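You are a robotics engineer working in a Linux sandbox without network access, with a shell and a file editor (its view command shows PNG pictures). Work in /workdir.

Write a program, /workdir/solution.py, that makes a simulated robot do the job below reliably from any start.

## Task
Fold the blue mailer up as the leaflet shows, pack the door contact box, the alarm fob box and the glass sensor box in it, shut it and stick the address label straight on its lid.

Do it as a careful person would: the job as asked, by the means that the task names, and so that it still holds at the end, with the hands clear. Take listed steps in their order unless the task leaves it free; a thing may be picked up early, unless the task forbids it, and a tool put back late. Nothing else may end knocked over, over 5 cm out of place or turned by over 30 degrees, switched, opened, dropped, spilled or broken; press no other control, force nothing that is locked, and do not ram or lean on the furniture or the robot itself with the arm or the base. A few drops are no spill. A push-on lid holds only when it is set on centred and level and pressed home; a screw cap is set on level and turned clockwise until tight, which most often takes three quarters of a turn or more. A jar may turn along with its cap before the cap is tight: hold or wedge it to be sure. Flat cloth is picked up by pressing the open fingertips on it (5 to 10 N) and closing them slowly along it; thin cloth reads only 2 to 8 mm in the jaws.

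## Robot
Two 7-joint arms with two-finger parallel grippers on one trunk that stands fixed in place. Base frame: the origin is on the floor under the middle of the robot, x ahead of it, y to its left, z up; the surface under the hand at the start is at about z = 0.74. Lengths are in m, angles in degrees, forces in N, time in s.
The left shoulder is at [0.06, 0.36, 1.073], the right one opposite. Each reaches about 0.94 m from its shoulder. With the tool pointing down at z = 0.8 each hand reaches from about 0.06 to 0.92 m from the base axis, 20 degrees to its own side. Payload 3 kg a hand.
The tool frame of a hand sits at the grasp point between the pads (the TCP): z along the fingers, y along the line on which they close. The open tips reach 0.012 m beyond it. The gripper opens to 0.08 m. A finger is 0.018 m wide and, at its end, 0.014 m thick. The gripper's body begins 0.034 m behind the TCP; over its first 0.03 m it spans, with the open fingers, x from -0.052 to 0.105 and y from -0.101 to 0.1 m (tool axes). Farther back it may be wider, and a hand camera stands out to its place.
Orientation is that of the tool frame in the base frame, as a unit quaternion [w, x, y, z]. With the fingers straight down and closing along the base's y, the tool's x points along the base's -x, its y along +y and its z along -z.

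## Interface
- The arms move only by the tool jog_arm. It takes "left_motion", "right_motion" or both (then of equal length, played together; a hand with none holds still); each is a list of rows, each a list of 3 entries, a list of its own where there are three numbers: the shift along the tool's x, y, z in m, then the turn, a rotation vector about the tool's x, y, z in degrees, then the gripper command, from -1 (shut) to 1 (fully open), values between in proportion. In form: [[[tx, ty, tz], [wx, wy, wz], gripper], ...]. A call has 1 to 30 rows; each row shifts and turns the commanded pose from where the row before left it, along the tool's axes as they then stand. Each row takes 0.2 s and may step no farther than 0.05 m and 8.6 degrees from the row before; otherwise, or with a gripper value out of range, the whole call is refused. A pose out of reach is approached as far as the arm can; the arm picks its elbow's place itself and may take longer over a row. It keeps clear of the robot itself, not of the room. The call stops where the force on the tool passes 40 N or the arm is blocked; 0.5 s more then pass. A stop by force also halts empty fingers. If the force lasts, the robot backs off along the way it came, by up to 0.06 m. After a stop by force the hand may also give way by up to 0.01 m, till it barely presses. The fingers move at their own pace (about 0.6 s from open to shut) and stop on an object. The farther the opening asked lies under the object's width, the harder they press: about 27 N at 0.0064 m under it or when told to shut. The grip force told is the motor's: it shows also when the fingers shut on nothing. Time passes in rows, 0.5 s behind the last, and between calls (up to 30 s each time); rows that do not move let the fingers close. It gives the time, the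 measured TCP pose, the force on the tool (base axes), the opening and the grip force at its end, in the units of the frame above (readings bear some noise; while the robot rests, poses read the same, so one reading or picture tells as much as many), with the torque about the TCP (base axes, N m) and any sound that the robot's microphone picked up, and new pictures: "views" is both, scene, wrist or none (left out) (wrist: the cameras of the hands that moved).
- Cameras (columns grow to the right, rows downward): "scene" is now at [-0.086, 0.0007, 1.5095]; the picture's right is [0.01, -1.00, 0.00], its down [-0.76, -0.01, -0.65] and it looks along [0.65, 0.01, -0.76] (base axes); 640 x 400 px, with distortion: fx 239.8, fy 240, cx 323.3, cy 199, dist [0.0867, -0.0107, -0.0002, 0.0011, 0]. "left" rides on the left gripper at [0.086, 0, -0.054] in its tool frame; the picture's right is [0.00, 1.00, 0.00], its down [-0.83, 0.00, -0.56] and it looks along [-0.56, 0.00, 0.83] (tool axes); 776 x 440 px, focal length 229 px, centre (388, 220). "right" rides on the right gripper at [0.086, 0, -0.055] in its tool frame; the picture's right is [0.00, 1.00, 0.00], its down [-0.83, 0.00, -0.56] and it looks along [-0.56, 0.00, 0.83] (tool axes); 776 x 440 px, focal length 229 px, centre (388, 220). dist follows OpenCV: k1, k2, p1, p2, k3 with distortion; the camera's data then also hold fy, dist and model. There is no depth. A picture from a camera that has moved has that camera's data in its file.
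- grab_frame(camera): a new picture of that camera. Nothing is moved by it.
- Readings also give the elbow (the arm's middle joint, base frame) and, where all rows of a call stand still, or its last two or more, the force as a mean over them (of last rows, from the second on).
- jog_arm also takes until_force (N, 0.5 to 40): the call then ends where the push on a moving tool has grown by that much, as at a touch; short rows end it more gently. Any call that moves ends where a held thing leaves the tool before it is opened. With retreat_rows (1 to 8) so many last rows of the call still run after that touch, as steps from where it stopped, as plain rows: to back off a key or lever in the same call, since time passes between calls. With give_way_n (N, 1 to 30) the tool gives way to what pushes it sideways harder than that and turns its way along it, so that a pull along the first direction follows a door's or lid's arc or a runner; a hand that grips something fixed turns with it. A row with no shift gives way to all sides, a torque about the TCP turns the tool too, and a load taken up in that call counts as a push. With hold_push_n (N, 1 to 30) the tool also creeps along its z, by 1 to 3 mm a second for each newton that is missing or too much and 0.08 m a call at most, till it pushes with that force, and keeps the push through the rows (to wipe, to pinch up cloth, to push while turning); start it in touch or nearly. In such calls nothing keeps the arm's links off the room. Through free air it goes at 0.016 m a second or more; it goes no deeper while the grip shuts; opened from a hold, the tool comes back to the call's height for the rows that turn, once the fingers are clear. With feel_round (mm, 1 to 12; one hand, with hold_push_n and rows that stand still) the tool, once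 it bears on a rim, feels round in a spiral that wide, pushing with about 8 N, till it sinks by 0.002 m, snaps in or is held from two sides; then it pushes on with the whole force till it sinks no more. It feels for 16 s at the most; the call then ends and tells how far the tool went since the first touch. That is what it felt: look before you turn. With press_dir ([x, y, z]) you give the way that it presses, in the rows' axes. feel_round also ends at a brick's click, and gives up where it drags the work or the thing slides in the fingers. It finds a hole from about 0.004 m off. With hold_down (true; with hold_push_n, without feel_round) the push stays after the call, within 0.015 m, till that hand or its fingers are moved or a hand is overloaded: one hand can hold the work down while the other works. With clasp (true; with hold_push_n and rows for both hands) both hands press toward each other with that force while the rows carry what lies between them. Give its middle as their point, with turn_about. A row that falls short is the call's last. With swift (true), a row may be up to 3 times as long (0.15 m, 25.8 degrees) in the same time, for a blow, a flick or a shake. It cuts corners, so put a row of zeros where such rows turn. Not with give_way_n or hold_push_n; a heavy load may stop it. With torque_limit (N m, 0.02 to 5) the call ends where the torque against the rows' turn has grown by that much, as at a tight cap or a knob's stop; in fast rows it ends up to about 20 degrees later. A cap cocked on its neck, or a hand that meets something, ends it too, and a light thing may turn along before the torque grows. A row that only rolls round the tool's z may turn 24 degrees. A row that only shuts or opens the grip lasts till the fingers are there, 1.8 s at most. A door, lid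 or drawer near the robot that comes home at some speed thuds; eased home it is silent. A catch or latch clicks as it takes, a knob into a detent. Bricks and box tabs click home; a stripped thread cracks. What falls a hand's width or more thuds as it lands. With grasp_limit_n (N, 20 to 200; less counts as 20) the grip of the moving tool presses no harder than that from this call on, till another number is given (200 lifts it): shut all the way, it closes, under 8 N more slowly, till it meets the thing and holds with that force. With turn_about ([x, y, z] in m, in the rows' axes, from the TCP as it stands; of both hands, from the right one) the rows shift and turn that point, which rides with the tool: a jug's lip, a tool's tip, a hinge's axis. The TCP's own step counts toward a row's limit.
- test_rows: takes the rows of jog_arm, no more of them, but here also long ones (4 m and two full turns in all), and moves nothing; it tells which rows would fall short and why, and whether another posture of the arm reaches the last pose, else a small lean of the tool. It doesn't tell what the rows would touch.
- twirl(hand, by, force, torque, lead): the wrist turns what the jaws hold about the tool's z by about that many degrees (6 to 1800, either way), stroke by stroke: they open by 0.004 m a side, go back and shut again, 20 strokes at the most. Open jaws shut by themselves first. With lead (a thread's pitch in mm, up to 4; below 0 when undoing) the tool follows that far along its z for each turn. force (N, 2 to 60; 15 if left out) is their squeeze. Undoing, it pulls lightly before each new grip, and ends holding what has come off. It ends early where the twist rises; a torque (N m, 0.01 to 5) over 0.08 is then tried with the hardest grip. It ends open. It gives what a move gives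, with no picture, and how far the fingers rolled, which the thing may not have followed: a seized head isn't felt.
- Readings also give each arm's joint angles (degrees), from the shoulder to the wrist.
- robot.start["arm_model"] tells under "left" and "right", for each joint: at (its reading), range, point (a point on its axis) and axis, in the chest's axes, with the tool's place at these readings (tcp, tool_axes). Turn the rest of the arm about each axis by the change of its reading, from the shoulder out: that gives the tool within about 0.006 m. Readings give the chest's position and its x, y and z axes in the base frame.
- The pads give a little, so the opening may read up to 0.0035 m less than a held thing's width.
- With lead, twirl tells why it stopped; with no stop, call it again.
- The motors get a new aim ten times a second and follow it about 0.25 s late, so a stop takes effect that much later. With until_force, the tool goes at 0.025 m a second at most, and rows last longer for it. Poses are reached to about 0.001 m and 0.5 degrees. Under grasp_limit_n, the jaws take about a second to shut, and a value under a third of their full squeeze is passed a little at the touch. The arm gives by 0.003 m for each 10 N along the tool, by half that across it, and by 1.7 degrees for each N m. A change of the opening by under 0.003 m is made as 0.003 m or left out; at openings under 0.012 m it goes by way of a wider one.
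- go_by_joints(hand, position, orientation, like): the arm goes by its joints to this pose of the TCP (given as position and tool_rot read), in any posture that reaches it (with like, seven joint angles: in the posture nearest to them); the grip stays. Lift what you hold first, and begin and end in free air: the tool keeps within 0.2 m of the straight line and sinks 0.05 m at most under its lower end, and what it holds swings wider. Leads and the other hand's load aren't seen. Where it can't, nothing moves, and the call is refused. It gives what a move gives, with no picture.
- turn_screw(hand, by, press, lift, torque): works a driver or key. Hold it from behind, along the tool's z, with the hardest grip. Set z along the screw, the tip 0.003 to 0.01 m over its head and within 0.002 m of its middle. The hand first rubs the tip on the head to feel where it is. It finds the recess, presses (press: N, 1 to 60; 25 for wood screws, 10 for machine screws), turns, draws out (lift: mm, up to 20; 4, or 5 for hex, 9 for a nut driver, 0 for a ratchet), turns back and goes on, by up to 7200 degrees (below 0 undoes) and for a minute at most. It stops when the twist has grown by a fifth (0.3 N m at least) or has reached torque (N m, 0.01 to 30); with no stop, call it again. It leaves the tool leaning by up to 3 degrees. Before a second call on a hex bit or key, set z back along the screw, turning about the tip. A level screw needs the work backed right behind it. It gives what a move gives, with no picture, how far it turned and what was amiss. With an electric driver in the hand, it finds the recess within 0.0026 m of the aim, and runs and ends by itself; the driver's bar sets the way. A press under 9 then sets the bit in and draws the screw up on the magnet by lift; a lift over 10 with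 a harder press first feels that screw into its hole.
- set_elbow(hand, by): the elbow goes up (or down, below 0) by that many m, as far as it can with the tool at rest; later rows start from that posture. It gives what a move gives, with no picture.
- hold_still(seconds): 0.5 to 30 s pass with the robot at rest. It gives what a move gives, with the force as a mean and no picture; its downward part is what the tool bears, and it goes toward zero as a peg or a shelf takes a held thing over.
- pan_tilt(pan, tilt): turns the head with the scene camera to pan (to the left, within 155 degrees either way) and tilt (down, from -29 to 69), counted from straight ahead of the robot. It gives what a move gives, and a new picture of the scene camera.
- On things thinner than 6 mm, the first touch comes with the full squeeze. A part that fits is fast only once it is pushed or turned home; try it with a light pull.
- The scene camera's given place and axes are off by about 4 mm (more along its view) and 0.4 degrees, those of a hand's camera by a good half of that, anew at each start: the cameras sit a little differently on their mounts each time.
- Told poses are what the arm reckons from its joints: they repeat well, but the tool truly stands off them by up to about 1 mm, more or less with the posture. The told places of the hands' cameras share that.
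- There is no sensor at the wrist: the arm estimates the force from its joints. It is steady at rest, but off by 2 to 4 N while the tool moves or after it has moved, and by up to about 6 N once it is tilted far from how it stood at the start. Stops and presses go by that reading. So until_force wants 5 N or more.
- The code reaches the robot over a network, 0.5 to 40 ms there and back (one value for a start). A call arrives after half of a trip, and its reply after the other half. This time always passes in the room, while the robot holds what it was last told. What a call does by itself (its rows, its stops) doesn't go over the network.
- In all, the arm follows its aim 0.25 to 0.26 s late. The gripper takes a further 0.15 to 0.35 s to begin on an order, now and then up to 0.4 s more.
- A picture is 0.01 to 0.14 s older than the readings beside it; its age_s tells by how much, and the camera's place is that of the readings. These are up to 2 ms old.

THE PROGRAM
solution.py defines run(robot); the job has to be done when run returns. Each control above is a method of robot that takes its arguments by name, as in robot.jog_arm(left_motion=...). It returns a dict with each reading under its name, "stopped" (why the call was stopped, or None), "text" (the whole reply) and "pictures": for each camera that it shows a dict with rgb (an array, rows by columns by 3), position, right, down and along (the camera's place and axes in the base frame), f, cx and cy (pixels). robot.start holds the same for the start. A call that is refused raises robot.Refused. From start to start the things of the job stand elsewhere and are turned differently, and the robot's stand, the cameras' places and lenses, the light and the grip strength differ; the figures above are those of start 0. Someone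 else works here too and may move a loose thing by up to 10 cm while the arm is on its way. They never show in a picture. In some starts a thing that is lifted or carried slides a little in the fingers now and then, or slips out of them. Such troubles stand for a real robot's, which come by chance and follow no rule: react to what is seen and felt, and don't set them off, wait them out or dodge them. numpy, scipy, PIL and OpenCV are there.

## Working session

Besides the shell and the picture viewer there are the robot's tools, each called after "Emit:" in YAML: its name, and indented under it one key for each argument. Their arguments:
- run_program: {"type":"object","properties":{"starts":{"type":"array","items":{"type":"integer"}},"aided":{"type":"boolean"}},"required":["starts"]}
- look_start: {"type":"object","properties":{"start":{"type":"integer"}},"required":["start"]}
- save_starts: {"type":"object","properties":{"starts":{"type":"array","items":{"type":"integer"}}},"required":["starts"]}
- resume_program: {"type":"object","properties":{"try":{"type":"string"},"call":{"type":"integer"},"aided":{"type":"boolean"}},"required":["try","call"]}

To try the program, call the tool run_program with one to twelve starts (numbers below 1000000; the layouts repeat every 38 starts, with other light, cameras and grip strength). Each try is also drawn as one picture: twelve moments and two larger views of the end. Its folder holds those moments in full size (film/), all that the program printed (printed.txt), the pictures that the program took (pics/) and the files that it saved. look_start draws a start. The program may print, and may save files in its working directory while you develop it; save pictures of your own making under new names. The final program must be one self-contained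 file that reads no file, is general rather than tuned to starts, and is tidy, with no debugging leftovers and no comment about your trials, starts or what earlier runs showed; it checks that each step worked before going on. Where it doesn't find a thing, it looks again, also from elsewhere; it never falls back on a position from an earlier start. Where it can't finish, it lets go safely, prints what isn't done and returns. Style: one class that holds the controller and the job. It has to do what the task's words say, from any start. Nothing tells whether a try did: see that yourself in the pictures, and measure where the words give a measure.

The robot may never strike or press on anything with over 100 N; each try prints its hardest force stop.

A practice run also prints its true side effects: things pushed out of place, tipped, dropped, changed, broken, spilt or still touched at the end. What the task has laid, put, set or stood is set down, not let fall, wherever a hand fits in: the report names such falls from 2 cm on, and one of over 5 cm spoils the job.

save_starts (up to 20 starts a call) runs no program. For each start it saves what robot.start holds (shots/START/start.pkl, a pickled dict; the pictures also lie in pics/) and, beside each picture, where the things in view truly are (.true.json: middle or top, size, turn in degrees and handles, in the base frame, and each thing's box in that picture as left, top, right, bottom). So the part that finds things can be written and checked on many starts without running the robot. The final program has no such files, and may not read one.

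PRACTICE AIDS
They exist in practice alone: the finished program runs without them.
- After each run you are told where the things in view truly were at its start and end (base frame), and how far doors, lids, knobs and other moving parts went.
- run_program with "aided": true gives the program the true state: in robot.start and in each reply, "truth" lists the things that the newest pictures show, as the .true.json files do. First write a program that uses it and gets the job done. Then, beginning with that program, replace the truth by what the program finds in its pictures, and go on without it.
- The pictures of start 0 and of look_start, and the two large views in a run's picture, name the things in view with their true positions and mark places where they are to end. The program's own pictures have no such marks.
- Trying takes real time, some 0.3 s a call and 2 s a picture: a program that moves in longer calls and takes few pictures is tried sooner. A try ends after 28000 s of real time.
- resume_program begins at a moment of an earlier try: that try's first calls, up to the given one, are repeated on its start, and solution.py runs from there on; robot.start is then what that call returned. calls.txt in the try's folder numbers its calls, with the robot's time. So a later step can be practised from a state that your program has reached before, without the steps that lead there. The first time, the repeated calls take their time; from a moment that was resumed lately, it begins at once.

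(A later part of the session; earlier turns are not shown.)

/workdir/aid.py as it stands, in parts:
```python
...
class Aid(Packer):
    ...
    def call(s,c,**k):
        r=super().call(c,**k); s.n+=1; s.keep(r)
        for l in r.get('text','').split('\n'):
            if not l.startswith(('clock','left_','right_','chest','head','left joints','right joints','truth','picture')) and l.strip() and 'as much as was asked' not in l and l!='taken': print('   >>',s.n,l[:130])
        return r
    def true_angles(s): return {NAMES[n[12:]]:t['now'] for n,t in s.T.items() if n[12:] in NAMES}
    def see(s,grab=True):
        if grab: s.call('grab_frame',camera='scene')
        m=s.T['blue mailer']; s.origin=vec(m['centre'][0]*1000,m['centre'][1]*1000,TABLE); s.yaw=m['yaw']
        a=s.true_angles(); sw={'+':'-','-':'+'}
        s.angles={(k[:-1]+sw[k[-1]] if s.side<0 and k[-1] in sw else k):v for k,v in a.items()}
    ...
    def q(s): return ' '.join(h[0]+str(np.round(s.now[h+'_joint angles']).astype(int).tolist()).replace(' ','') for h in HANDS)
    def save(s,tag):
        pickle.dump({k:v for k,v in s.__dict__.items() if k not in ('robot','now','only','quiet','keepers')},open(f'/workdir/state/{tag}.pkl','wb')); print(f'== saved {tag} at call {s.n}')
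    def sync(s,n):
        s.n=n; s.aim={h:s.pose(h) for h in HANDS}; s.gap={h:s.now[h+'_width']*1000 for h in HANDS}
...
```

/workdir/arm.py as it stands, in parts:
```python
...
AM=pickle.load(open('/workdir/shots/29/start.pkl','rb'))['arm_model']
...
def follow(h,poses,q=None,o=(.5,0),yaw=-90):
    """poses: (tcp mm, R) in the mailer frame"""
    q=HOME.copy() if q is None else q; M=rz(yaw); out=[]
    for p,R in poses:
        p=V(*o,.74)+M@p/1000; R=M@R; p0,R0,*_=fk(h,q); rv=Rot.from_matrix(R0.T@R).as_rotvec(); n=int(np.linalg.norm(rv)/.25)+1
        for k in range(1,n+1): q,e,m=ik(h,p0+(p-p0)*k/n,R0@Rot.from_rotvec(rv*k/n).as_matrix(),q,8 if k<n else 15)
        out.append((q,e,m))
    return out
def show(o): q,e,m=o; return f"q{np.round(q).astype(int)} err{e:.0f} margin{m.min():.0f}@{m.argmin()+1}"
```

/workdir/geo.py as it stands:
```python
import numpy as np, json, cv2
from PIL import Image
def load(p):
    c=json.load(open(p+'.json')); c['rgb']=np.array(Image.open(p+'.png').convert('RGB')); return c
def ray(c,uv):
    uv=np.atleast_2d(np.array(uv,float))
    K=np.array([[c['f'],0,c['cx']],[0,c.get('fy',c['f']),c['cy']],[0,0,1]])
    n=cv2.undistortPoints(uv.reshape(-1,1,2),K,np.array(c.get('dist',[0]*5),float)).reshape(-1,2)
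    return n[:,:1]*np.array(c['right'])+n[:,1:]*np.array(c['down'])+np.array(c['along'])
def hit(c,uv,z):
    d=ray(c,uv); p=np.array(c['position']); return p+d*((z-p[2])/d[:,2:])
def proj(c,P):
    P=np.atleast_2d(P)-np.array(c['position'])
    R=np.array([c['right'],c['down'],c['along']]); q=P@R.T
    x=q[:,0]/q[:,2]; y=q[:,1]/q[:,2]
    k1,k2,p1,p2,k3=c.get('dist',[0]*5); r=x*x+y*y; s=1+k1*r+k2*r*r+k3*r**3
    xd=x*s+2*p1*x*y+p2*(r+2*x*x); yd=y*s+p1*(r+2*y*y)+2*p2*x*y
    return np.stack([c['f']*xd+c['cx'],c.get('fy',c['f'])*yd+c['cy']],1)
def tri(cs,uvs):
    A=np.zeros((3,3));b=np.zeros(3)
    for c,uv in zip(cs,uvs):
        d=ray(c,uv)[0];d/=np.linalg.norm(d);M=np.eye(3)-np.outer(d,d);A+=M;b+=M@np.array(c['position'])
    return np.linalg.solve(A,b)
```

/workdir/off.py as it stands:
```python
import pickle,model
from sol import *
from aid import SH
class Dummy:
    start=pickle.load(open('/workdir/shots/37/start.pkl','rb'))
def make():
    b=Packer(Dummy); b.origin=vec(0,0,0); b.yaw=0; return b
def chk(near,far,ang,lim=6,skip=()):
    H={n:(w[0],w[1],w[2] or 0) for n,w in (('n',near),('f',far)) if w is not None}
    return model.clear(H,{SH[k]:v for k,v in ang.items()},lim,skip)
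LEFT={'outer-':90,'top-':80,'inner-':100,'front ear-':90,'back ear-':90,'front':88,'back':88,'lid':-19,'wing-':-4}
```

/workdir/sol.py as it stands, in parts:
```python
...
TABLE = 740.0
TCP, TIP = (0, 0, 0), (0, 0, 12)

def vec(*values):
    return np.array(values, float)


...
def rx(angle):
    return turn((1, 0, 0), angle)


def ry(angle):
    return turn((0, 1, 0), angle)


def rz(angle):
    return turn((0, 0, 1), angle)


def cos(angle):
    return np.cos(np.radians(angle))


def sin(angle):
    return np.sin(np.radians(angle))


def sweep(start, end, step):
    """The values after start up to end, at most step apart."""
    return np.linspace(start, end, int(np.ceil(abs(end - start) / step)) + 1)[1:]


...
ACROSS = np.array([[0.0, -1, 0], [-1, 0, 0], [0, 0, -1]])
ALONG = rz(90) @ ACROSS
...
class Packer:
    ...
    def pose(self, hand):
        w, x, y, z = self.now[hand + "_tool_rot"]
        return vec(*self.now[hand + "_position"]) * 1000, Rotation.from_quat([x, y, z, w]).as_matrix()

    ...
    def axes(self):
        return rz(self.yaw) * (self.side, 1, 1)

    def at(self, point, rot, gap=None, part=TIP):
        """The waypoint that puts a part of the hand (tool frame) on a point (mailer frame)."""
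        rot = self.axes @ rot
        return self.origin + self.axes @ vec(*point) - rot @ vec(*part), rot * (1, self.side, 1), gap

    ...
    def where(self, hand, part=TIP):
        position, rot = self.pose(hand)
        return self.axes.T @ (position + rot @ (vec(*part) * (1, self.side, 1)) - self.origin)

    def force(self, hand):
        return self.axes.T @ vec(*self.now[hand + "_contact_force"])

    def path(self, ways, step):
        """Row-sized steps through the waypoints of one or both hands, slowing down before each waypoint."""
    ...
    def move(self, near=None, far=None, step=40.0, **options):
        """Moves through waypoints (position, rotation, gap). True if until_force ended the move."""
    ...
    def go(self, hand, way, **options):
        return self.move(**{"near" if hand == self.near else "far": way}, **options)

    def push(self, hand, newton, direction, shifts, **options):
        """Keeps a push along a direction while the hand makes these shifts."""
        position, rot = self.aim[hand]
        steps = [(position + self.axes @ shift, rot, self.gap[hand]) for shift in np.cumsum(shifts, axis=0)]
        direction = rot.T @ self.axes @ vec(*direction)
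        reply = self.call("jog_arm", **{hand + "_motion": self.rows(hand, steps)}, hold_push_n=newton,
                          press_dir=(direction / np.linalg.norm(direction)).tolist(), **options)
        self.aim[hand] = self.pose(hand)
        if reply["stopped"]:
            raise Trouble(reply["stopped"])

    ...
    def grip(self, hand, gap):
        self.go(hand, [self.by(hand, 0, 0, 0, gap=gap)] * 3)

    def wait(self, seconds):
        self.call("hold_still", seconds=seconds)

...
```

View /workdir/m0.png

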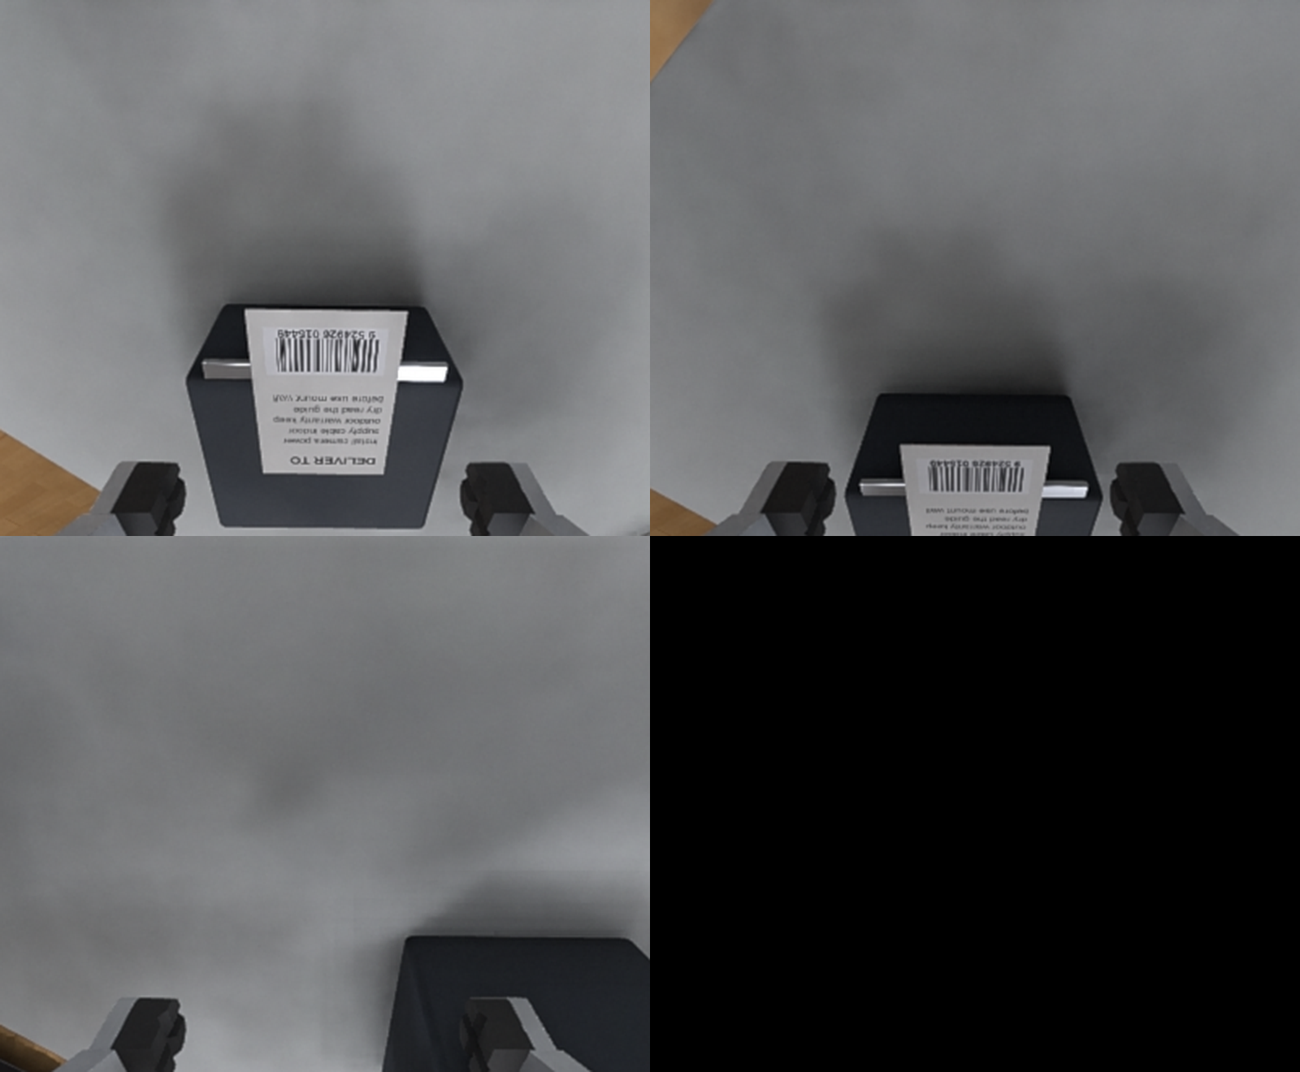

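```bash
cd /workdir; cat > t5.py <<'E'
from off import *
import arm,lay
from geo import *
c=load('runs/059_start37/pics/395_right')
M=rz(-125); o=vec(.544,-.32,.815)
for n,uv in dict(c1=(245,309),c2=(408,311),c3=(387,475),c4=(262,473),lipA=(202,359),lipB=(446,365),lipC=(203,378),lipD=(447,382),fb=(187,380),fb2=(462,385)).items():
    uv=(188+uv[0]/1300*1600/2,uv[1]/1300*1600/2); print(n,np.round(M.T@(hit(c,uv,.815)[0]-o)*1000,1))
print(arm.AM['right']['range'])
b=make()
for cam in (ALONG,rz(180)@ALONG):
  for name,o,yaw in (('feed37',(.544,-.32),-125),('near',(.43,-.3),-90),('near2',(.43,-.45),-60),('far',(.66,-.3),-90),('mail',(.48,.04),-90),('mail2',(.36,0),-90),('mail3',(.48,0),-60)):
    W=[b.at((0,-120,200),cam)]+[b.at((0,-80,150),rx(a)@cam) for a in (20,40,50,60)]+[b.at((0,-35,75),rx(60)@cam)]
    out=arm.follow('right',[w[:2] for w in W],None,o,yaw)
    print(name,arm.show(out[3]),'|',arm.show(out[-1]))
E
python t5.py
```

```text
c1 [ 29.8 -44.9   0. ]
c2 [-29.8 -44.5   0. ]
c3 [-31.1  47.1   0. ]
c4 [31.6 45.9  0. ]
lipA [ 49.4 -22.8   0. ]
lipB [-48.2 -20.5   0. ]
lipC [ 50.7 -13.4   0. ]
lipD [-50.2 -11.9   0. ]
fb [ 57.5 -12.3   0. ]
fb2 [-56.8 -10.4   0. ]
[[-164.0, 164.0], [-99.0, 99.0], [-164.0, 164.0], [6.0, 174.0], [-164.0, 164.0], [-33.0, 179.0], [-209.0, 119.0]]
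feed37 q[-19  -4  41 156 -97  38  55] err0 margin18@4 | q[   9   17   12  149 -116   56   74] err0 margin25@4
near q[ 24 -99 -12 174 -38  44 -53] err377 margin0@2 | q[-164  -99 -153  174  -90  179 -208] err268 margin0@1
near2 q[  21  -51  -91  174  -11    8 -176] err66 margin0@4 | q[  50  -67 -126  171  -21  -10 -186] err0 margin3@4
far q[ 38  22 -29 156   2 -33 -76] err75 margin0@6 | q[ 44  49 -34 146   4 -33 -60] err204 margin0@6
mail q[136  46 -79 145 -41   3  21] err2 margin28@1 | q[129  74 -64 141   1  -9   3] err0 margin24@6
mail2 q[ 26  -2  46 154 -83  46  54] err0 margin20@4 | q[  64   18    6  147 -101   58   73] err0 margin27@4
mail3 q[   7    2   35  148 -152   22   71] err0 margin12@5 | q[   9   23   32  145 -161   48   71] err0 margin3@5
feed37 q[-63 -55 113 158  72  -1 114] err0 margin5@7 | q[-96 -57 141 148  66 -30 119] err17 margin0@7
near q[164 -99 160 174  65 179 119] err388 margin0@1 | q[164  46  54 174 164  15 119] err469 margin0@1
near2 q[ 20 -50 -85 174   5   8  -6] err68 margin0@4 | q[  48  -68 -118  171    6  -10  -26] err0 margin3@4
far q[ 17  20  -5 156  11 -33  91] err81 margin0@6 | q[ 13  41  -2 146  10 -33  93] err221 margin0@6
mail q[143  67 -69 142  65  10 119] err0 margin0@7 | q[131  80 -56 131  75  -3 119] err4 margin0@7
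mail2 q[ -5 -80 107 155  70  29 119] err62 margin0@7 | q[-18 -86 125 148  76  13 119] err95 margin0@7
mail3 q[ -63   99   76  161 -153   78  119] err228 margin0@2 | q[ -69   99   59  150 -164   62  119] err242 margin0@2
```

```bash
cd /workdir; cat > solution.py <<'E'
import sys; sys.path.insert(0,'/workdir')
from aid import *
@main
def run(b):
    b.load('label0'); b.sync(328); b.only='L'
    rot=rx(35)@ALONG
    def pad(y,z,g): return b.at((0,y,z),rot,g,(0,g/2*-np.sign(rot[1,1]),12))
    def lab(t):
        r=b.call('grab_frame',camera='left'); l=b.T['address label']; print(t,'address label' in b.seen,np.round(b.axes.T@(vec(*l['centre'])*1000-b.origin)),l['size'],l['yaw'],l['tilt'],l['foot_top_z'],np.round(b.where('right'),1),np.round(b.force('right')),b.now['right_width'])
    # left camera watches from the side
    b.go('left',[b.at((-230,-30,230),rz(-90)@ACROSS,80),b.at((-150,-30,110),ry(-25)@rz(-90)@ACROSS,80)])
    b.move([b.at((0,-90,170),ALONG,40),pad(-62,110,40),pad(-55,62,40)]); lab('front')
    b.move(pad(-36,62,40),step=3); lab('touch')
    b.move([pad(-34,70,24),pad(-29,79,0)],step=3); b.grip('right',0); lab('pinch')
    b.move(pad(-24,100,0),step=3); lab('up1')
    b.move(pad(-10,130,0),step=3); lab('up2')
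    b.move(pad(0,170,0),step=4); lab('up3'); b.call('grab_frame',camera='right')
    print(b.q()); b.save('label1')
E
```

```text
(no output)
```

Emit:
resume_program:
  try: "059_start37"
  call: 328
  aided: true

```text
start 37: the program ran to its end; ended at 759 s after 3 calls; force stops 0; side effects: none; picture: runs/060_start37/film.png
truly, at the start (base frame, m): blue mailer middle [0.575, -0.014, 0.741], turned -118.0 degrees; door contact box middle [0.558, 0.391, 0.753], turned 24.0 degrees; blue mailer inside top [0.578, -0.016, 0.743], turned -118.0 degrees; alarm fob box middle [0.522, 0.46, 0.752], turned 27.0 degrees; glass sensor box middle [0.487, 0.53, 0.753], turned 30.0 degrees; address label middle [0.544, -0.32, 0.815], turned -125.0 degrees; yellow pick tray middle [0.522, 0.46, 0.746], turned 27.0 degrees; blue mailer right outer wall middle [0.514, -0.128, 0.741], turned to -0.0 degrees (shut 90.0, open 0.0); blue mailer right wall top middle [0.496, -0.162, 0.741], turned to 0.0 degrees (shut 90.0, open 0.0); blue mailer right front ear middle [0.438, -0.073, 0.741], turned to -0.0 degrees (shut 90.0, open 0.0); blue mailer right inner wall middle [0.478, -0.196, 0.741], turned to 0.0 degrees (shut 90.0, open 0.0); blue mailer right back ear middle [0.602, -0.161, 0.741], turned to 0.0 degrees (shut 90.0, open 0.0); blue mailer front wall middle [0.492, 0.03, 0.741], turned to 0.0 degrees (shut 90.0, open 0.0); blue mailer back wall middle [0.658, -0.059, 0.741], turned to -0.0 degrees (shut 90.0, open 0.0); blue mailer right lid wing middle [0.689, -0.198, 0.741], turned to 0.0 degrees (shut 90.0, open 0.0); blue mailer left front ear middle [0.547, 0.132, 0.741], turned to -0.0 degrees (shut 90.0, open 0.0)
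truly, at the end (base frame, m): address label middle [0.544, -0.32, 0.815], turned -125.0 degrees; blue mailer right wall top middle [0.474, -0.051, 0.812], turned to 93.0 degrees (shut 90.0, open 0.0); blue mailer back wall middle [0.529, 0.041, 0.777], turned to 91.1 degrees (shut 90.0, open 0.0); blue mailer lid middle [0.471, 0.039, 0.81], turned to 91.2 degrees (shut 90.0, open 0.0); blue mailer right lid wing middle [0.475, -0.043, 0.784], turned to 89.2 degrees (shut 90.0, open 0.0); blue mailer right outer wall middle [0.474, -0.054, 0.777], turned to 89.6 degrees (shut 90.0, open 0.0); blue mailer right inner wall middle [0.474, -0.047, 0.777], turned to 86.4 degrees (shut 90.0, open 0.0); label feeder middle [0.575, -0.342, 0.777], turned -125.0 degrees; blue mailer left wall top middle [0.468, 0.129, 0.812], turned to 93.1 degrees (shut 90.0, open 0.0); blue mailer tuck flap middle [0.414, 0.037, 0.776], turned to 88.4 degrees (shut 90.0, open 0.0); blue mailer front wall middle [0.411, 0.037, 0.777], turned to 89.3 degrees (shut 90.0, open 0.0); blue mailer left inner wall middle [0.468, 0.126, 0.777], turned to 86.3 degrees (shut 90.0, open 0.0); blue mailer left outer wall middle [0.468, 0.133, 0.777], turned to 89.6 degrees (shut 90.0, open 0.0); mailer leaflet middle [0.959, -0.02, 0.873], turned -79.0 degrees
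truly, parts that move: blue mailer right outer wall turns from 90 (shut) to 0 (open) degrees: -0 at the start, -0 to 89.6 on the way, 89.6 at the end; blue mailer right wall top turns from 90 (shut) to 0 (open) degrees: 0 at the start, 0 to 93 on the way, 93 at the end; blue mailer right front ear turns from 90 (shut) to 0 (open) degrees: -0 at the start, -0 to -0 on the way, -0 at the end; blue mailer right inner wall turns from 90 (shut) to 0 (open) degrees: 0 at the start, 0 to 86.4 on the way, 86.4 at the end; blue mailer right back ear turns from 90 (shut) to 0 (open) degrees: 0 at the start, 0 to 0 on the way, 0 at the end; blue mailer front wall turns from 90 (shut) to 0 (open) degrees: 0 at the start, 0 to 89.3 on the way, 89.3 at the end; blue mailer back wall turns from 90 (shut) to 0 (open) degrees: -0 at the start, -0 to 91.1 on the way, 91.1 at the end; blue mailer right lid wing turns from 90 (shut) to 0 (open) degrees: 0 at the start, 0 to 89.2 on the way, 89.2 at the end
   >> 329 left hand out of reach, approached as far as the arm can: row 15 (row 15: joint 1 at its end (1 is at the shoulder); short by 0.02
TROUBLE a hand fell short of its aim [54, 11, 215, 211]
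at c329 [L91] M[-252 -266 1]+37/0? r[-3.5 -117 248.2] f[0 0 -1] w80 l[-262.9 -96.3 226.1] f[-2 0 1] w75
   ~  l[164,-77,-88,85,-77,92,-34] r[-3,-20,19,150,8,49,10]
```

```bash
cd /workdir; python - <<'E'
s=open('sol.py').read()
s=s.replace('''    def push(self, hand, newton''','''    def swing(self, hand, waypoint):
        """Goes to a waypoint in free air by the joints, which also brings the arm back to its usual posture."""
        position, rot, _ = waypoint
        x, y, z, w = Rotation.from_matrix(rot).as_quat()
        self.call("go_by_joints", hand=hand, position=(position / 1000).tolist(), orientation=[w, x, y, z], like=POSTURE)
        self.aim[hand] = self.pose(hand)

    def push(self, hand, newton''').replace('''TCP, TIP =''','''POSTURE = [10, -5, 0, 130, 0, 55, 10]
TCP, TIP =''')
open('sol.py','w').write(s)
s=open('solution.py').read()
s=s.replace("b.go('left',[b.at((-230,-30,230),rz(-90)@ACROSS,80),b.at((-150,-30,110),ry(-25)@rz(-90)@ACROSS,80)])","b.swing('left',b.at((-260,-100,260),rz(-50)@ACROSS,80)); print(b.q()); b.go('left',[b.at((-170,-30,160),ry(-25)@rz(-90)@ACROSS,80)])")
open('solution.py','w').write(s)
E
```

```text
(no output)
```

Emit:
resume_program:
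  try: "059_start37"
  call: 328
  aided: true

```text
start 37: the program ran to its end; ended at 771 s after 9 calls; force stops 1, the hardest at 64 N; side effects: post label is still touched; picture: runs/061_start37/film.png
truly, at the start (base frame, m): blue mailer middle [0.575, -0.014, 0.741], turned -118.0 degrees; door contact box middle [0.558, 0.391, 0.753], turned 24.0 degrees; blue mailer inside top [0.578, -0.016, 0.743], turned -118.0 degrees; alarm fob box middle [0.522, 0.46, 0.752], turned 27.0 degrees; glass sensor box middle [0.487, 0.53, 0.753], turned 30.0 degrees; address label middle [0.544, -0.32, 0.815], turned -125.0 degrees; yellow pick tray middle [0.522, 0.46, 0.746], turned 27.0 degrees; blue mailer right outer wall middle [0.514, -0.128, 0.741], turned to -0.0 degrees (shut 90.0, open 0.0); blue mailer right wall top middle [0.496, -0.162, 0.741], turned to 0.0 degrees (shut 90.0, open 0.0); blue mailer right front ear middle [0.438, -0.073, 0.741], turned to -0.0 degrees (shut 90.0, open 0.0); blue mailer right inner wall middle [0.478, -0.196, 0.741], turned to 0.0 degrees (shut 90.0, open 0.0); blue mailer right back ear middle [0.602, -0.161, 0.741], turned to 0.0 degrees (shut 90.0, open 0.0); blue mailer front wall middle [0.492, 0.03, 0.741], turned to 0.0 degrees (shut 90.0, open 0.0); blue mailer back wall middle [0.658, -0.059, 0.741], turned to -0.0 degrees (shut 90.0, open 0.0); blue mailer right lid wing middle [0.689, -0.198, 0.741], turned to 0.0 degrees (shut 90.0, open 0.0); blue mailer left front ear middle [0.547, 0.132, 0.741], turned to -0.0 degrees (shut 90.0, open 0.0)
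truly, at the end (base frame, m): blue mailer middle [0.471, 0.039, 0.741], turned -88.0 degrees; address label middle [0.548, -0.322, 0.827], turned -125.0 degrees; label feeder middle [0.575, -0.342, 0.777], turned -125.0 degrees; blue mailer right wall top middle [0.474, -0.051, 0.812], turned to 93.0 degrees (shut 90.0, open 0.0); blue mailer right back ear middle [0.506, -0.05, 0.775], turned to 89.5 degrees (shut 90.0, open 0.0); blue mailer right outer wall middle [0.474, -0.054, 0.777], turned to 89.6 degrees (shut 90.0, open 0.0); blue mailer right lid wing middle [0.475, -0.043, 0.784], turned to 89.2 degrees (shut 90.0, open 0.0); blue mailer right inner wall middle [0.474, -0.047, 0.777], turned to 86.4 degrees (shut 90.0, open 0.0); blue mailer back wall middle [0.529, 0.041, 0.777], turned to 91.1 degrees (shut 90.0, open 0.0); blue mailer lid middle [0.471, 0.039, 0.81], turned to 91.2 degrees (shut 90.0, open 0.0); blue mailer front wall middle [0.411, 0.037, 0.777], turned to 89.3 degrees (shut 90.0, open 0.0); blue mailer left wall top middle [0.468, 0.129, 0.812], turned to 93.1 degrees (shut 90.0, open 0.0); blue mailer left inner wall middle [0.468, 0.126, 0.777], turned to 86.3 degrees (shut 90.0, open 0.0); blue mailer left outer wall middle [0.468, 0.133, 0.777], turned to 89.6 degrees (shut 90.0, open 0.0); mailer leaflet middle [0.959, -0.02, 0.873], turned -79.0 degrees
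truly, parts that move: blue mailer right outer wall turns from 90 (shut) to 0 (open) degrees: -0 at the start, -0 to 89.6 on the way, 89.6 at the end; blue mailer right wall top turns from 90 (shut) to 0 (open) degrees: 0 at the start, 0 to 93 on the way, 93 at the end; blue mailer right front ear turns from 90 (shut) to 0 (open) degrees: -0 at the start, -0 to -0 on the way, -0 at the end; blue mailer right inner wall turns from 90 (shut) to 0 (open) degrees: 0 at the start, 0 to 86.4 on the way, 86.4 at the end; blue mailer right back ear turns from 90 (shut) to 0 (open) degrees: 0 at the start, 0 to 89.5 on the way, 89.5 at the end; blue mailer front wall turns from 90 (shut) to 0 (open) degrees: 0 at the start, 0 to 89.3 on the way, 89.3 at the end; blue mailer back wall turns from 90 (shut) to 0 (open) degrees: -0 at the start, -0 to 91.1 on the way, 91.1 at the end; blue mailer right lid wing turns from 90 (shut) to 0 (open) degrees: 0 at the start, 0 to 89.2 on the way, 89.2 at the end
l[7,33,37,88,-21,66,-36] r[-3,-20,19,150,8,49,10]
front True [ 0.  0. 75.] [0.06, 0.09, 0.0] -125.0 0 [0.814, 0.816] [  0.4 -39.1  73.6] [-0. -0.  0.] 0.04
touch True [ 0.  0. 75.] [0.06, 0.09, 0.0] -125.0 0 [0.814, 0.816] [  0.5 -20.3  72.6] [-1. -1. -1.] 0.04
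   >> 335 stops so far: 1, the hardest at 64 N
   >> 335 stopped in row 4 (right hand): the force on the tool passed its limit at 64 N (the readings are from after the stop); the commande
TROUBLE stopped in row 4 (right hand): the force on the tool passed its limit at 64 N (the readings are from after the stop); the commanded pose is now the measured one [54, 14, 212]
at c335 [L91] M[-252 -266 1]+37/0 r[-0.8 -23.2 83.7] f[-1 -1 3] w0 l[-169 -29.7 160.7] f[-1 -1 -1] w80
   ~  l[8,60,48,70,-17,61,-80] r[-8,13,15,144,-102,27,49]
```

```bash
cd /workdir; cat > crop.py <<'E'
import sys,glob
from geo import *
run,cam,x,y,z,half=sys.argv[1],sys.argv[2],*map(float,sys.argv[3:7])
f=sorted(glob.glob(f'runs/{run}*/pics/*{cam}.png')); ims=[]
for p in f:
    c=load(p[:-4]); u,v=proj(c,[x,y,z])[0]; ims.append(Image.fromarray(c['rgb']).crop((int(u-half),int(v-half),int(u+half),int(v+half))).resize((400,400),Image.LANCZOS))
n=min(3,len(ims)); o=Image.new('RGB',(400*n,400*((len(ims)+n-1)//n)))
for i,m in enumerate(ims): o.paste(m,(i%n*400,i//n*400))
o.save('m0.png'); print(f)
E
python crop.py 061 left .52 -.30 .83 55
```

```text
['runs/061_start37/pics/398_left.png', 'runs/061_start37/pics/400_left.png', 'runs/061_start37/pics/402_left.png']
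```

View /workdir/m0.png

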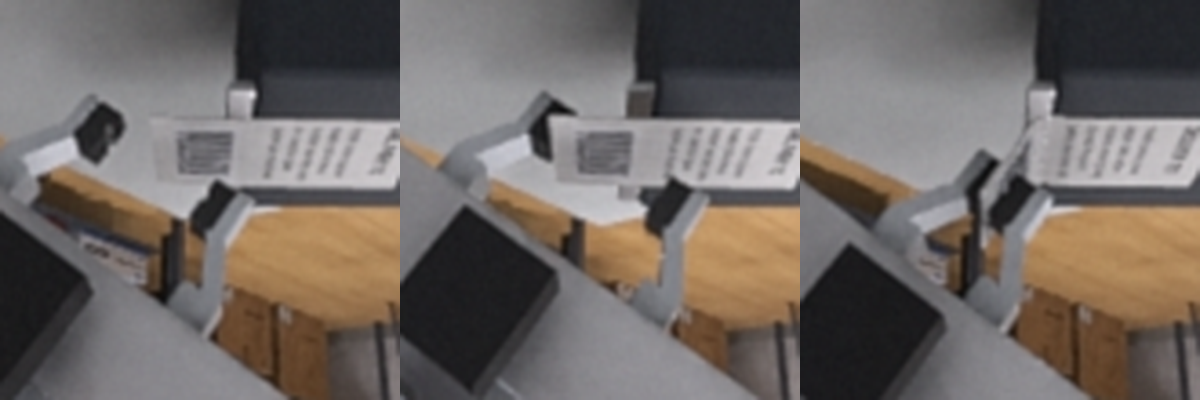

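```bash
cd /workdir; python - <<'E'
s=open('solution.py').read()
a=s.index("    b.move([b.at((0,-90,170)"); e=s.index("    b.move(pad(-24,100,0)")
s=s[:a]+'''    b.move([b.at((0,-90,170),ALONG,48),pad(-66,100,48),pad(-55,61,48),pad(-36,61,48)],step=10)
    b.move([pad(-35,70,44),pad(-30,81,36)],step=3); lab('lift')
    b.move([pad(-30,81,g) for g in (30,24,18,12,6,0,0,0)]); lab('pinch')
'''+s[e:]
open('solution.py','w').write(s)
E
```

```text
(no output)
```

Emit:
resume_program:
  try: "059_start37"
  call: 328
  aided: true

```text
start 37: the program ran to its end; ended at 780 s after 14 calls; force stops 0; side effects: post label is still touched; picture: runs/062_start37/film.png
truly, at the start (base frame, m): blue mailer middle [0.575, -0.014, 0.741], turned -118.0 degrees; door contact box middle [0.558, 0.391, 0.753], turned 24.0 degrees; blue mailer inside top [0.578, -0.016, 0.743], turned -118.0 degrees; alarm fob box middle [0.522, 0.46, 0.752], turned 27.0 degrees; glass sensor box middle [0.487, 0.53, 0.753], turned 30.0 degrees; address label middle [0.544, -0.32, 0.815], turned -125.0 degrees; yellow pick tray middle [0.522, 0.46, 0.746], turned 27.0 degrees; blue mailer right outer wall middle [0.514, -0.128, 0.741], turned to -0.0 degrees (shut 90.0, open 0.0); blue mailer right wall top middle [0.496, -0.162, 0.741], turned to 0.0 degrees (shut 90.0, open 0.0); blue mailer right front ear middle [0.438, -0.073, 0.741], turned to -0.0 degrees (shut 90.0, open 0.0); blue mailer right inner wall middle [0.478, -0.196, 0.741], turned to 0.0 degrees (shut 90.0, open 0.0); blue mailer right back ear middle [0.602, -0.161, 0.741], turned to 0.0 degrees (shut 90.0, open 0.0); blue mailer front wall middle [0.492, 0.03, 0.741], turned to 0.0 degrees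 (shut 90.0, open 0.0); blue mailer back wall middle [0.658, -0.059, 0.741], turned to -0.0 degrees (shut 90.0, open 0.0); blue mailer right lid wing middle [0.689, -0.198, 0.741], turned to 0.0 degrees (shut 90.0, open 0.0); blue mailer left front ear middle [0.547, 0.132, 0.741], turned to -0.0 degrees (shut 90.0, open 0.0)
truly, at the end (base frame, m): blue mailer middle [0.471, 0.039, 0.741], turned -88.0 degrees; address label middle [0.556, -0.328, 0.885], turned -125.0 degrees; label feeder middle [0.575, -0.342, 0.777], turned -125.0 degrees; blue mailer right wall top middle [0.474, -0.051, 0.812], turned to 93.0 degrees (shut 90.0, open 0.0); blue mailer right back ear middle [0.506, -0.05, 0.775], turned to 89.5 degrees (shut 90.0, open 0.0); blue mailer right outer wall middle [0.474, -0.054, 0.777], turned to 89.6 degrees (shut 90.0, open 0.0); blue mailer right lid wing middle [0.475, -0.043, 0.784], turned to 89.2 degrees (shut 90.0, open 0.0); blue mailer right inner wall middle [0.474, -0.047, 0.777], turned to 86.4 degrees (shut 90.0, open 0.0); blue mailer back wall middle [0.529, 0.041, 0.777], turned to 91.1 degrees (shut 90.0, open 0.0); blue mailer lid middle [0.471, 0.039, 0.81], turned to 91.2 degrees (shut 90.0, open 0.0); blue mailer front wall middle [0.411, 0.037, 0.777], turned to 89.3 degrees (shut 90.0, open 0.0); blue mailer left wall top middle [0.468, 0.129, 0.812], turned to 93.1 degrees (shut 90.0, open 0.0); blue mailer left inner wall middle [0.468, 0.126, 0.777], turned to 86.3 degrees (shut 90.0, open 0.0); blue mailer left outer wall middle [0.468, 0.133, 0.777], turned to 89.6 degrees (shut 90.0, open 0.0); mailer leaflet middle [0.959, -0.02, 0.873], turned -79.0 degrees
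truly, parts that move: blue mailer right outer wall turns from 90 (shut) to 0 (open) degrees: -0 at the start, -0 to 89.6 on the way, 89.6 at the end; blue mailer right wall top turns from 90 (shut) to 0 (open) degrees: 0 at the start, 0 to 93 on the way, 93 at the end; blue mailer right front ear turns from 90 (shut) to 0 (open) degrees: -0 at the start, -0 to -0 on the way, -0 at the end; blue mailer right inner wall turns from 90 (shut) to 0 (open) degrees: 0 at the start, 0 to 86.4 on the way, 86.4 at the end; blue mailer right back ear turns from 90 (shut) to 0 (open) degrees: 0 at the start, 0 to 89.5 on the way, 89.5 at the end; blue mailer front wall turns from 90 (shut) to 0 (open) degrees: 0 at the start, 0 to 89.3 on the way, 89.3 at the end; blue mailer back wall turns from 90 (shut) to 0 (open) degrees: -0 at the start, -0 to 91.1 on the way, 91.1 at the end; blue mailer right lid wing turns from 90 (shut) to 0 (open) degrees: 0 at the start, 0 to 89.2 on the way, 89.2 at the end
l[7,33,37,88,-21,66,-36] r[-3,-20,19,150,8,49,10]
lift True [ 0.  3. 84.] [0.06, 0.09, 0.0] -125.0 0 [0.815, 0.834] [ -0.2 -15.9  91. ] [ 1. -1. -2.] 0.0362
pinch True [ -0. -10. 100.] [0.06, 0.09, 0.0] -125.0 56 [0.815, 0.865] [  0.1 -26.8  86. ] [ 1.  8. 12.] 0.0003
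up1 True [-1.  4. 94.] [0.06, 0.09, 0.0] -125.0 23 [0.815, 0.853] [  0.2 -24.   99.9] [-1.  1. -3.] 0.0003
up2 True [ -0.  11. 109.] [0.06, 0.09, 0.0] -125.0 50 [0.815, 0.883] [ -0.1  -9.8 129.6] [-1. -2. -3.] 0.0003
up3 True [ -0.  14. 145.] [0.06, 0.09, 0.0] -125.0 59 [0.847, 0.924] [ -0.1  -0.  170.2] [ 1. -1. -2.] 0.0003
l[8,60,48,70,-17,61,-80] r[-8,0,13,147,-79,22,22]
== saved label1 at call 342
```

```bash
cd /workdir; python crop.py 062 left .53 -.31 .85 80
```

```text
['runs/062_start37/pics/399_left.png', 'runs/062_start37/pics/401_left.png', 'runs/062_start37/pics/403_left.png', 'runs/062_start37/pics/405_left.png', 'runs/062_start37/pics/407_left.png']
```

View /workdir/m0.png

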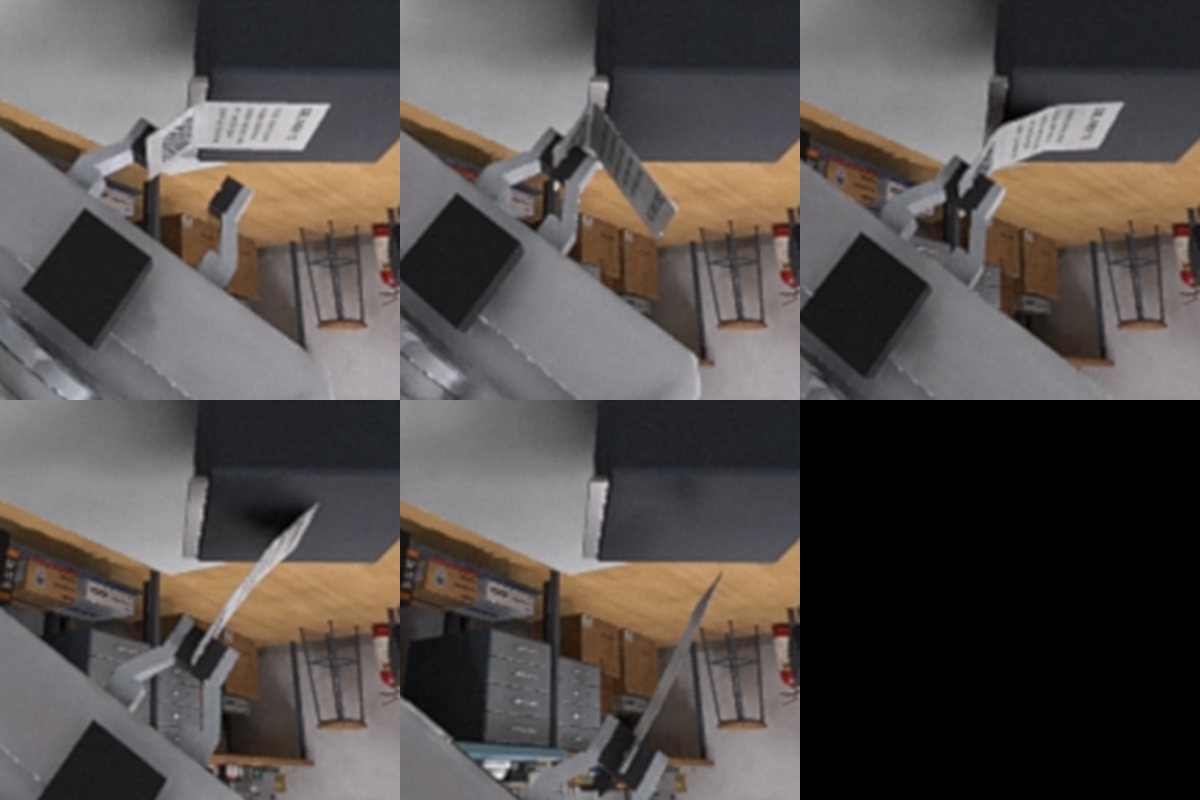

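```bash
cd /workdir; cat > solution.py <<'E'
import sys; sys.path.insert(0,'/workdir')
from aid import *
@main
def run(b):
    b.load('label1'); b.sync(342); b.only='L'; b.gap['right']=0
    rot=rx(35)@ALONG
    def pad(y,z,g): return b.at((20,y,z),rot,g,(0,g/2*-np.sign(rot[1,1]),12))
    def lab(t):
        r=b.call('grab_frame',camera='left'); l=b.T['address label']; print(t,'address label' in b.seen,np.round(b.axes.T@(vec(*l['centre'])*1000-b.origin)),l['yaw'],l['tilt'],l['foot_top_z'],np.round(b.where('right'),1),np.round(b.force('right')),b.now['right_width'],b.true_angles()['lid'])
    b.see()
    b.swing('left',b.at((-220,0,260),rz(-90)@ACROSS,80)); b.go('left',[b.at((-120,0,140),ry(-25)@rz(-90)@ACROSS,80)])
    b.move([b.at((200,0,200),rot,0),pad(2,165,0)]); lab('above')
    def lay(a): return pad(45-59.5*cos(a)-16*.574,71.5+59.5*sin(a)+16*.819,0)
    b.move(lay(57),step=4); lab('57')
    b.move([lay(a) for a in sweep(57,25,4)]); lab('25')
    b.move([lay(a) for a in sweep(25,0,4)]); lab('0'); b.save('label2'); print(b.q())
    y,z=b.where('right')[1:]
    b.move([pad(y,z,g) for g in (6,12,18,24,24)]); lab('open')
    b.move([pad(y-14,z+8,24),pad(y-35,z+12,24)],step=2); lab('out')
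    b.move(pad(y-40,z+70,24)); lab('up')
E
```

```text
(no output)
```

Emit:
resume_program:
  try: "062_start37"
  call: 342
  aided: true

```text
start 37: the program ran to its end; ended at 805 s after 17 calls; force stops 0; side effects: none; picture: runs/063_start37/film.png
truly, at the start (base frame, m): blue mailer middle [0.575, -0.014, 0.741], turned -118.0 degrees; door contact box middle [0.558, 0.391, 0.753], turned 24.0 degrees; blue mailer inside top [0.578, -0.016, 0.743], turned -118.0 degrees; alarm fob box middle [0.522, 0.46, 0.752], turned 27.0 degrees; glass sensor box middle [0.487, 0.53, 0.753], turned 30.0 degrees; address label middle [0.544, -0.32, 0.815], turned -125.0 degrees; yellow pick tray middle [0.522, 0.46, 0.746], turned 27.0 degrees; blue mailer right outer wall middle [0.514, -0.128, 0.741], turned to -0.0 degrees (shut 90.0, open 0.0); blue mailer right wall top middle [0.496, -0.162, 0.741], turned to 0.0 degrees (shut 90.0, open 0.0); blue mailer right front ear middle [0.438, -0.073, 0.741], turned to -0.0 degrees (shut 90.0, open 0.0); blue mailer right inner wall middle [0.478, -0.196, 0.741], turned to 0.0 degrees (shut 90.0, open 0.0); blue mailer right back ear middle [0.602, -0.161, 0.741], turned to 0.0 degrees (shut 90.0, open 0.0); blue mailer front wall middle [0.492, 0.03, 0.741], turned to 0.0 degrees (shut 90.0, open 0.0); blue mailer back wall middle [0.658, -0.059, 0.741], turned to -0.0 degrees (shut 90.0, open 0.0); blue mailer right lid wing middle [0.689, -0.198, 0.741], turned to 0.0 degrees (shut 90.0, open 0.0); blue mailer left front ear middle [0.547, 0.132, 0.741], turned to -0.0 degrees (shut 90.0, open 0.0)
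truly, at the end (base frame, m): blue mailer middle [0.468, 0.038, 0.741], turned -88.0 degrees; address label middle [0.469, 0.018, 0.821], turned -88.0 degrees; blue mailer left wall top middle [0.466, 0.129, 0.812], turned to 93.1 degrees (shut 90.0, open 0.0); blue mailer left lid wing middle [0.463, 0.121, 0.793], turned to 89.1 degrees (shut 90.0, open 0.0); blue mailer lid middle [0.469, 0.038, 0.82], turned to 81.8 degrees (shut 90.0, open 0.0); blue mailer tuck flap middle [0.412, 0.037, 0.795], turned to 97.0 degrees (shut 90.0, open 0.0); blue mailer left outer wall middle [0.466, 0.132, 0.777], turned to 89.6 degrees (shut 90.0, open 0.0); blue mailer right wall top middle [0.471, -0.052, 0.812], turned to 93.0 degrees (shut 90.0, open 0.0); blue mailer front wall middle [0.409, 0.037, 0.777], turned to 89.4 degrees (shut 90.0, open 0.0); blue mailer right lid wing middle [0.468, -0.044, 0.793], turned to 89.0 degrees (shut 90.0, open 0.0); blue mailer right front ear middle [0.438, -0.052, 0.776], turned to 89.5 degrees (shut 90.0, open 0.0); blue mailer right inner wall middle [0.471, -0.048, 0.777], turned to 86.4 degrees (shut 90.0, open 0.0); blue mailer right outer wall middle [0.471, -0.055, 0.777], turned to 89.6 degrees (shut 90.0, open 0.0); blue mailer back wall middle [0.527, 0.04, 0.777], turned to 91.1 degrees (shut 90.0, open 0.0); yellow pick tray middle [0.522, 0.46, 0.746], turned 27.0 degrees; label feeder middle [0.575, -0.342, 0.777], turned -125.0 degrees
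truly, parts that move: blue mailer right outer wall turns from 90 (shut) to 0 (open) degrees: -0 at the start, -0 to 89.6 on the way, 89.6 at the end; blue mailer right wall top turns from 90 (shut) to 0 (open) degrees: 0 at the start, 0 to 93 on the way, 93 at the end; blue mailer right front ear turns from 90 (shut) to 0 (open) degrees: -0 at the start, -0 to 89.5 on the way, 89.5 at the end; blue mailer right inner wall turns from 90 (shut) to 0 (open) degrees: 0 at the start, 0 to 86.4 on the way, 86.4 at the end; blue mailer right back ear turns from 90 (shut) to 0 (open) degrees: 0 at the start, 0 to 0 on the way, 0 at the end; blue mailer front wall turns from 90 (shut) to 0 (open) degrees: 0 at the start, 0 to 89.4 on the way, 89.4 at the end; blue mailer back wall turns from 90 (shut) to 0 (open) degrees: -0 at the start, -0 to 91.1 on the way, 91.1 at the end; blue mailer right lid wing turns from 90 (shut) to 0 (open) degrees: 0 at the start, 0 to 89.2 on the way, 89 at the end
above True [ 20.  16. 139.] -88.0 59 [0.841, 0.917] [ 20.2   1.1 164.2] [ 1.  0. -1.] 0.0003 91.2
57 True [ 20.  21. 112.] -88.0 52 [0.816, 0.887] [ 19.9   2.7 134.1] [-0. -0. -0.] 0.0003 78.0
25 True [20.  8. 99.] -88.0 26 [0.816, 0.862] [ 20.3 -19.1 109.2] [ 0. -1. -1.] 0.0003 77.9
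0 True [20.  5. 85.] -88.0 1 [0.813, 0.838] [ 20.7 -24.7  84.3] [0. 1. 2.] 0.0003 90.0
== saved label2 at call 353
l[110,-36,-100,151,-33,20,-51] r[16,23,30,133,-97,33,38]
open True [20.  4. 87.] -88.0 1 [0.814, 0.839] [ 20.4 -16.1  91.3] [-0. -2. -2.] 0.024 87.8
out True [21. -3. 81.] -88.0 7 [0.816, 0.827] [ 20.2 -51.4 102. ] [-2.  1. -2.] 0.024 81.8
up True [21. -3. 81.] -88.0 7 [0.816, 0.827] [ 19.8 -55.9 159.8] [-2.  1. -1.] 0.024 81.8
```

```bash
cd /workdir; python crop.py 063 left .46 .02 .84 100
```

```text
['runs/063_start37/pics/414_left.png', 'runs/063_start37/pics/416_left.png', 'runs/063_start37/pics/418_left.png', 'runs/063_start37/pics/420_left.png', 'runs/063_start37/pics/422_left.png', 'runs/063_start37/pics/424_left.png', 'runs/063_start37/pics/426_left.png']
```

View /workdir/m0.png

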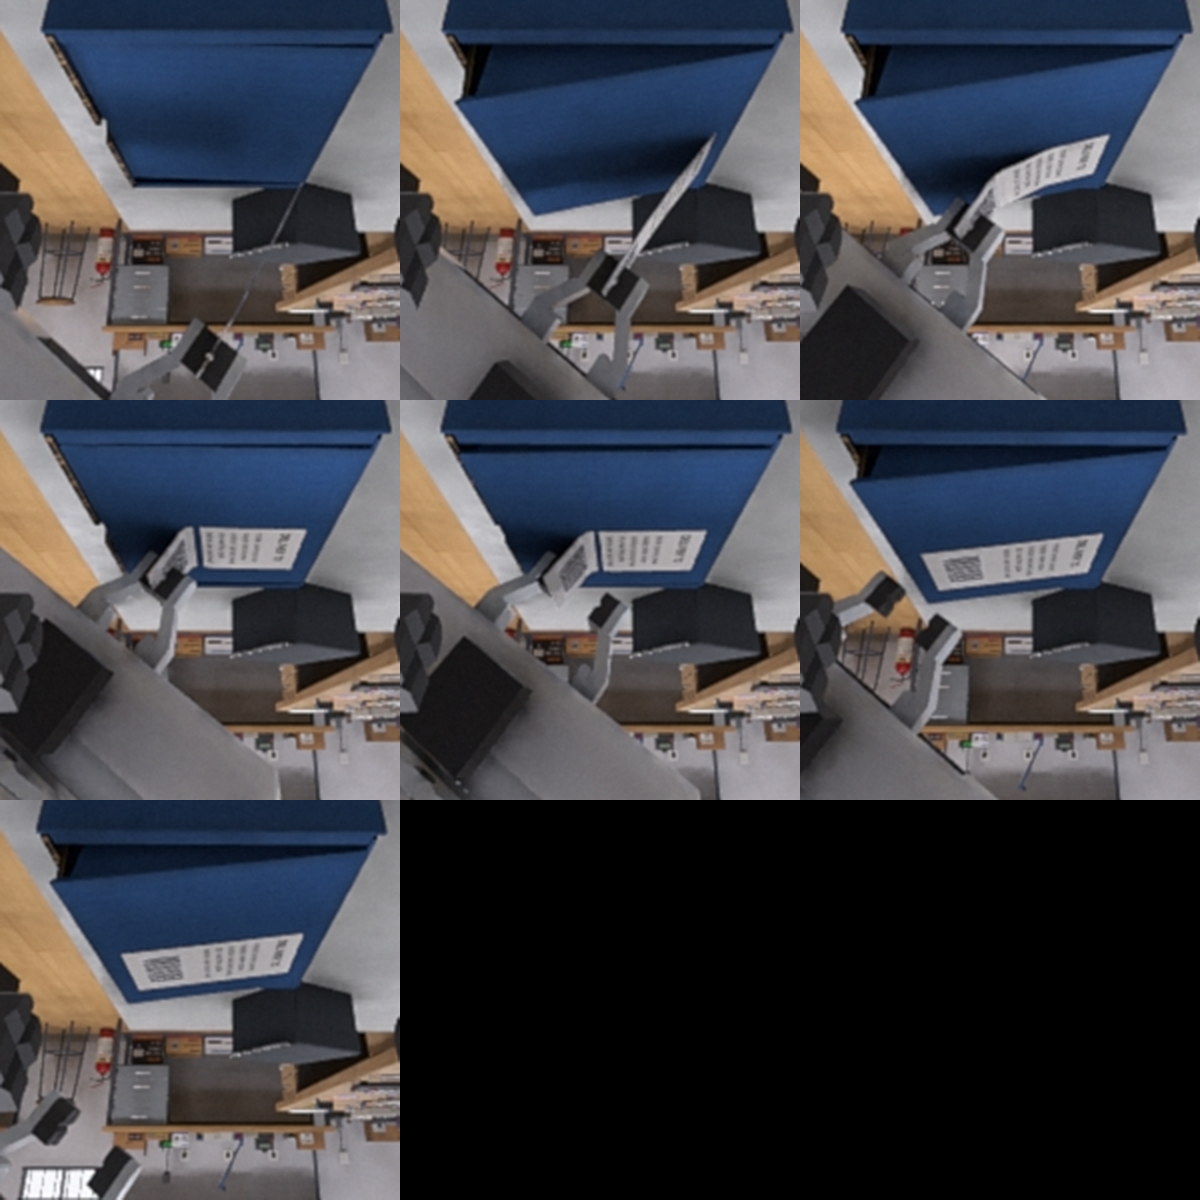

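```bash
cd /workdir; cat > solution.py <<'E'
import sys; sys.path.insert(0,'/workdir')
from aid import *
@main
def run(b):
    b.load('shut'); b.sync(310); b.only='L T'
    def L(t):
        b.call('grab_frame',camera='scene'); a=b.true_angles(); print(t,round(b.now['clock']),a['lid'],a['flap'],'blue mailer lid' in b.seen,np.round(b.force('left'),1))
    b.move(b.at((0,-35,130),ACROSS,30))
    for z in (76,73,71,68):
        b.move([b.at((0,-35,80),ACROSS,30)],step=10); b.move([b.at((0,-35,z),ACROSS,30)],step=2); L(f'in {z}')
        b.move(b.at((0,-35,125),ACROSS,30)); L('out')
    for i in range(3): b.wait(30); L('wait')
    # nudge the mailer sideways
    b.move([b.at((125,0,125),ALONG,0),b.at((125,0,50),ALONG,0)]); b.move(b.at((97,0,50),ALONG,0),step=4); L('nudged')
    b.wait(5); L('later')
E
```

```text
(no output)
```

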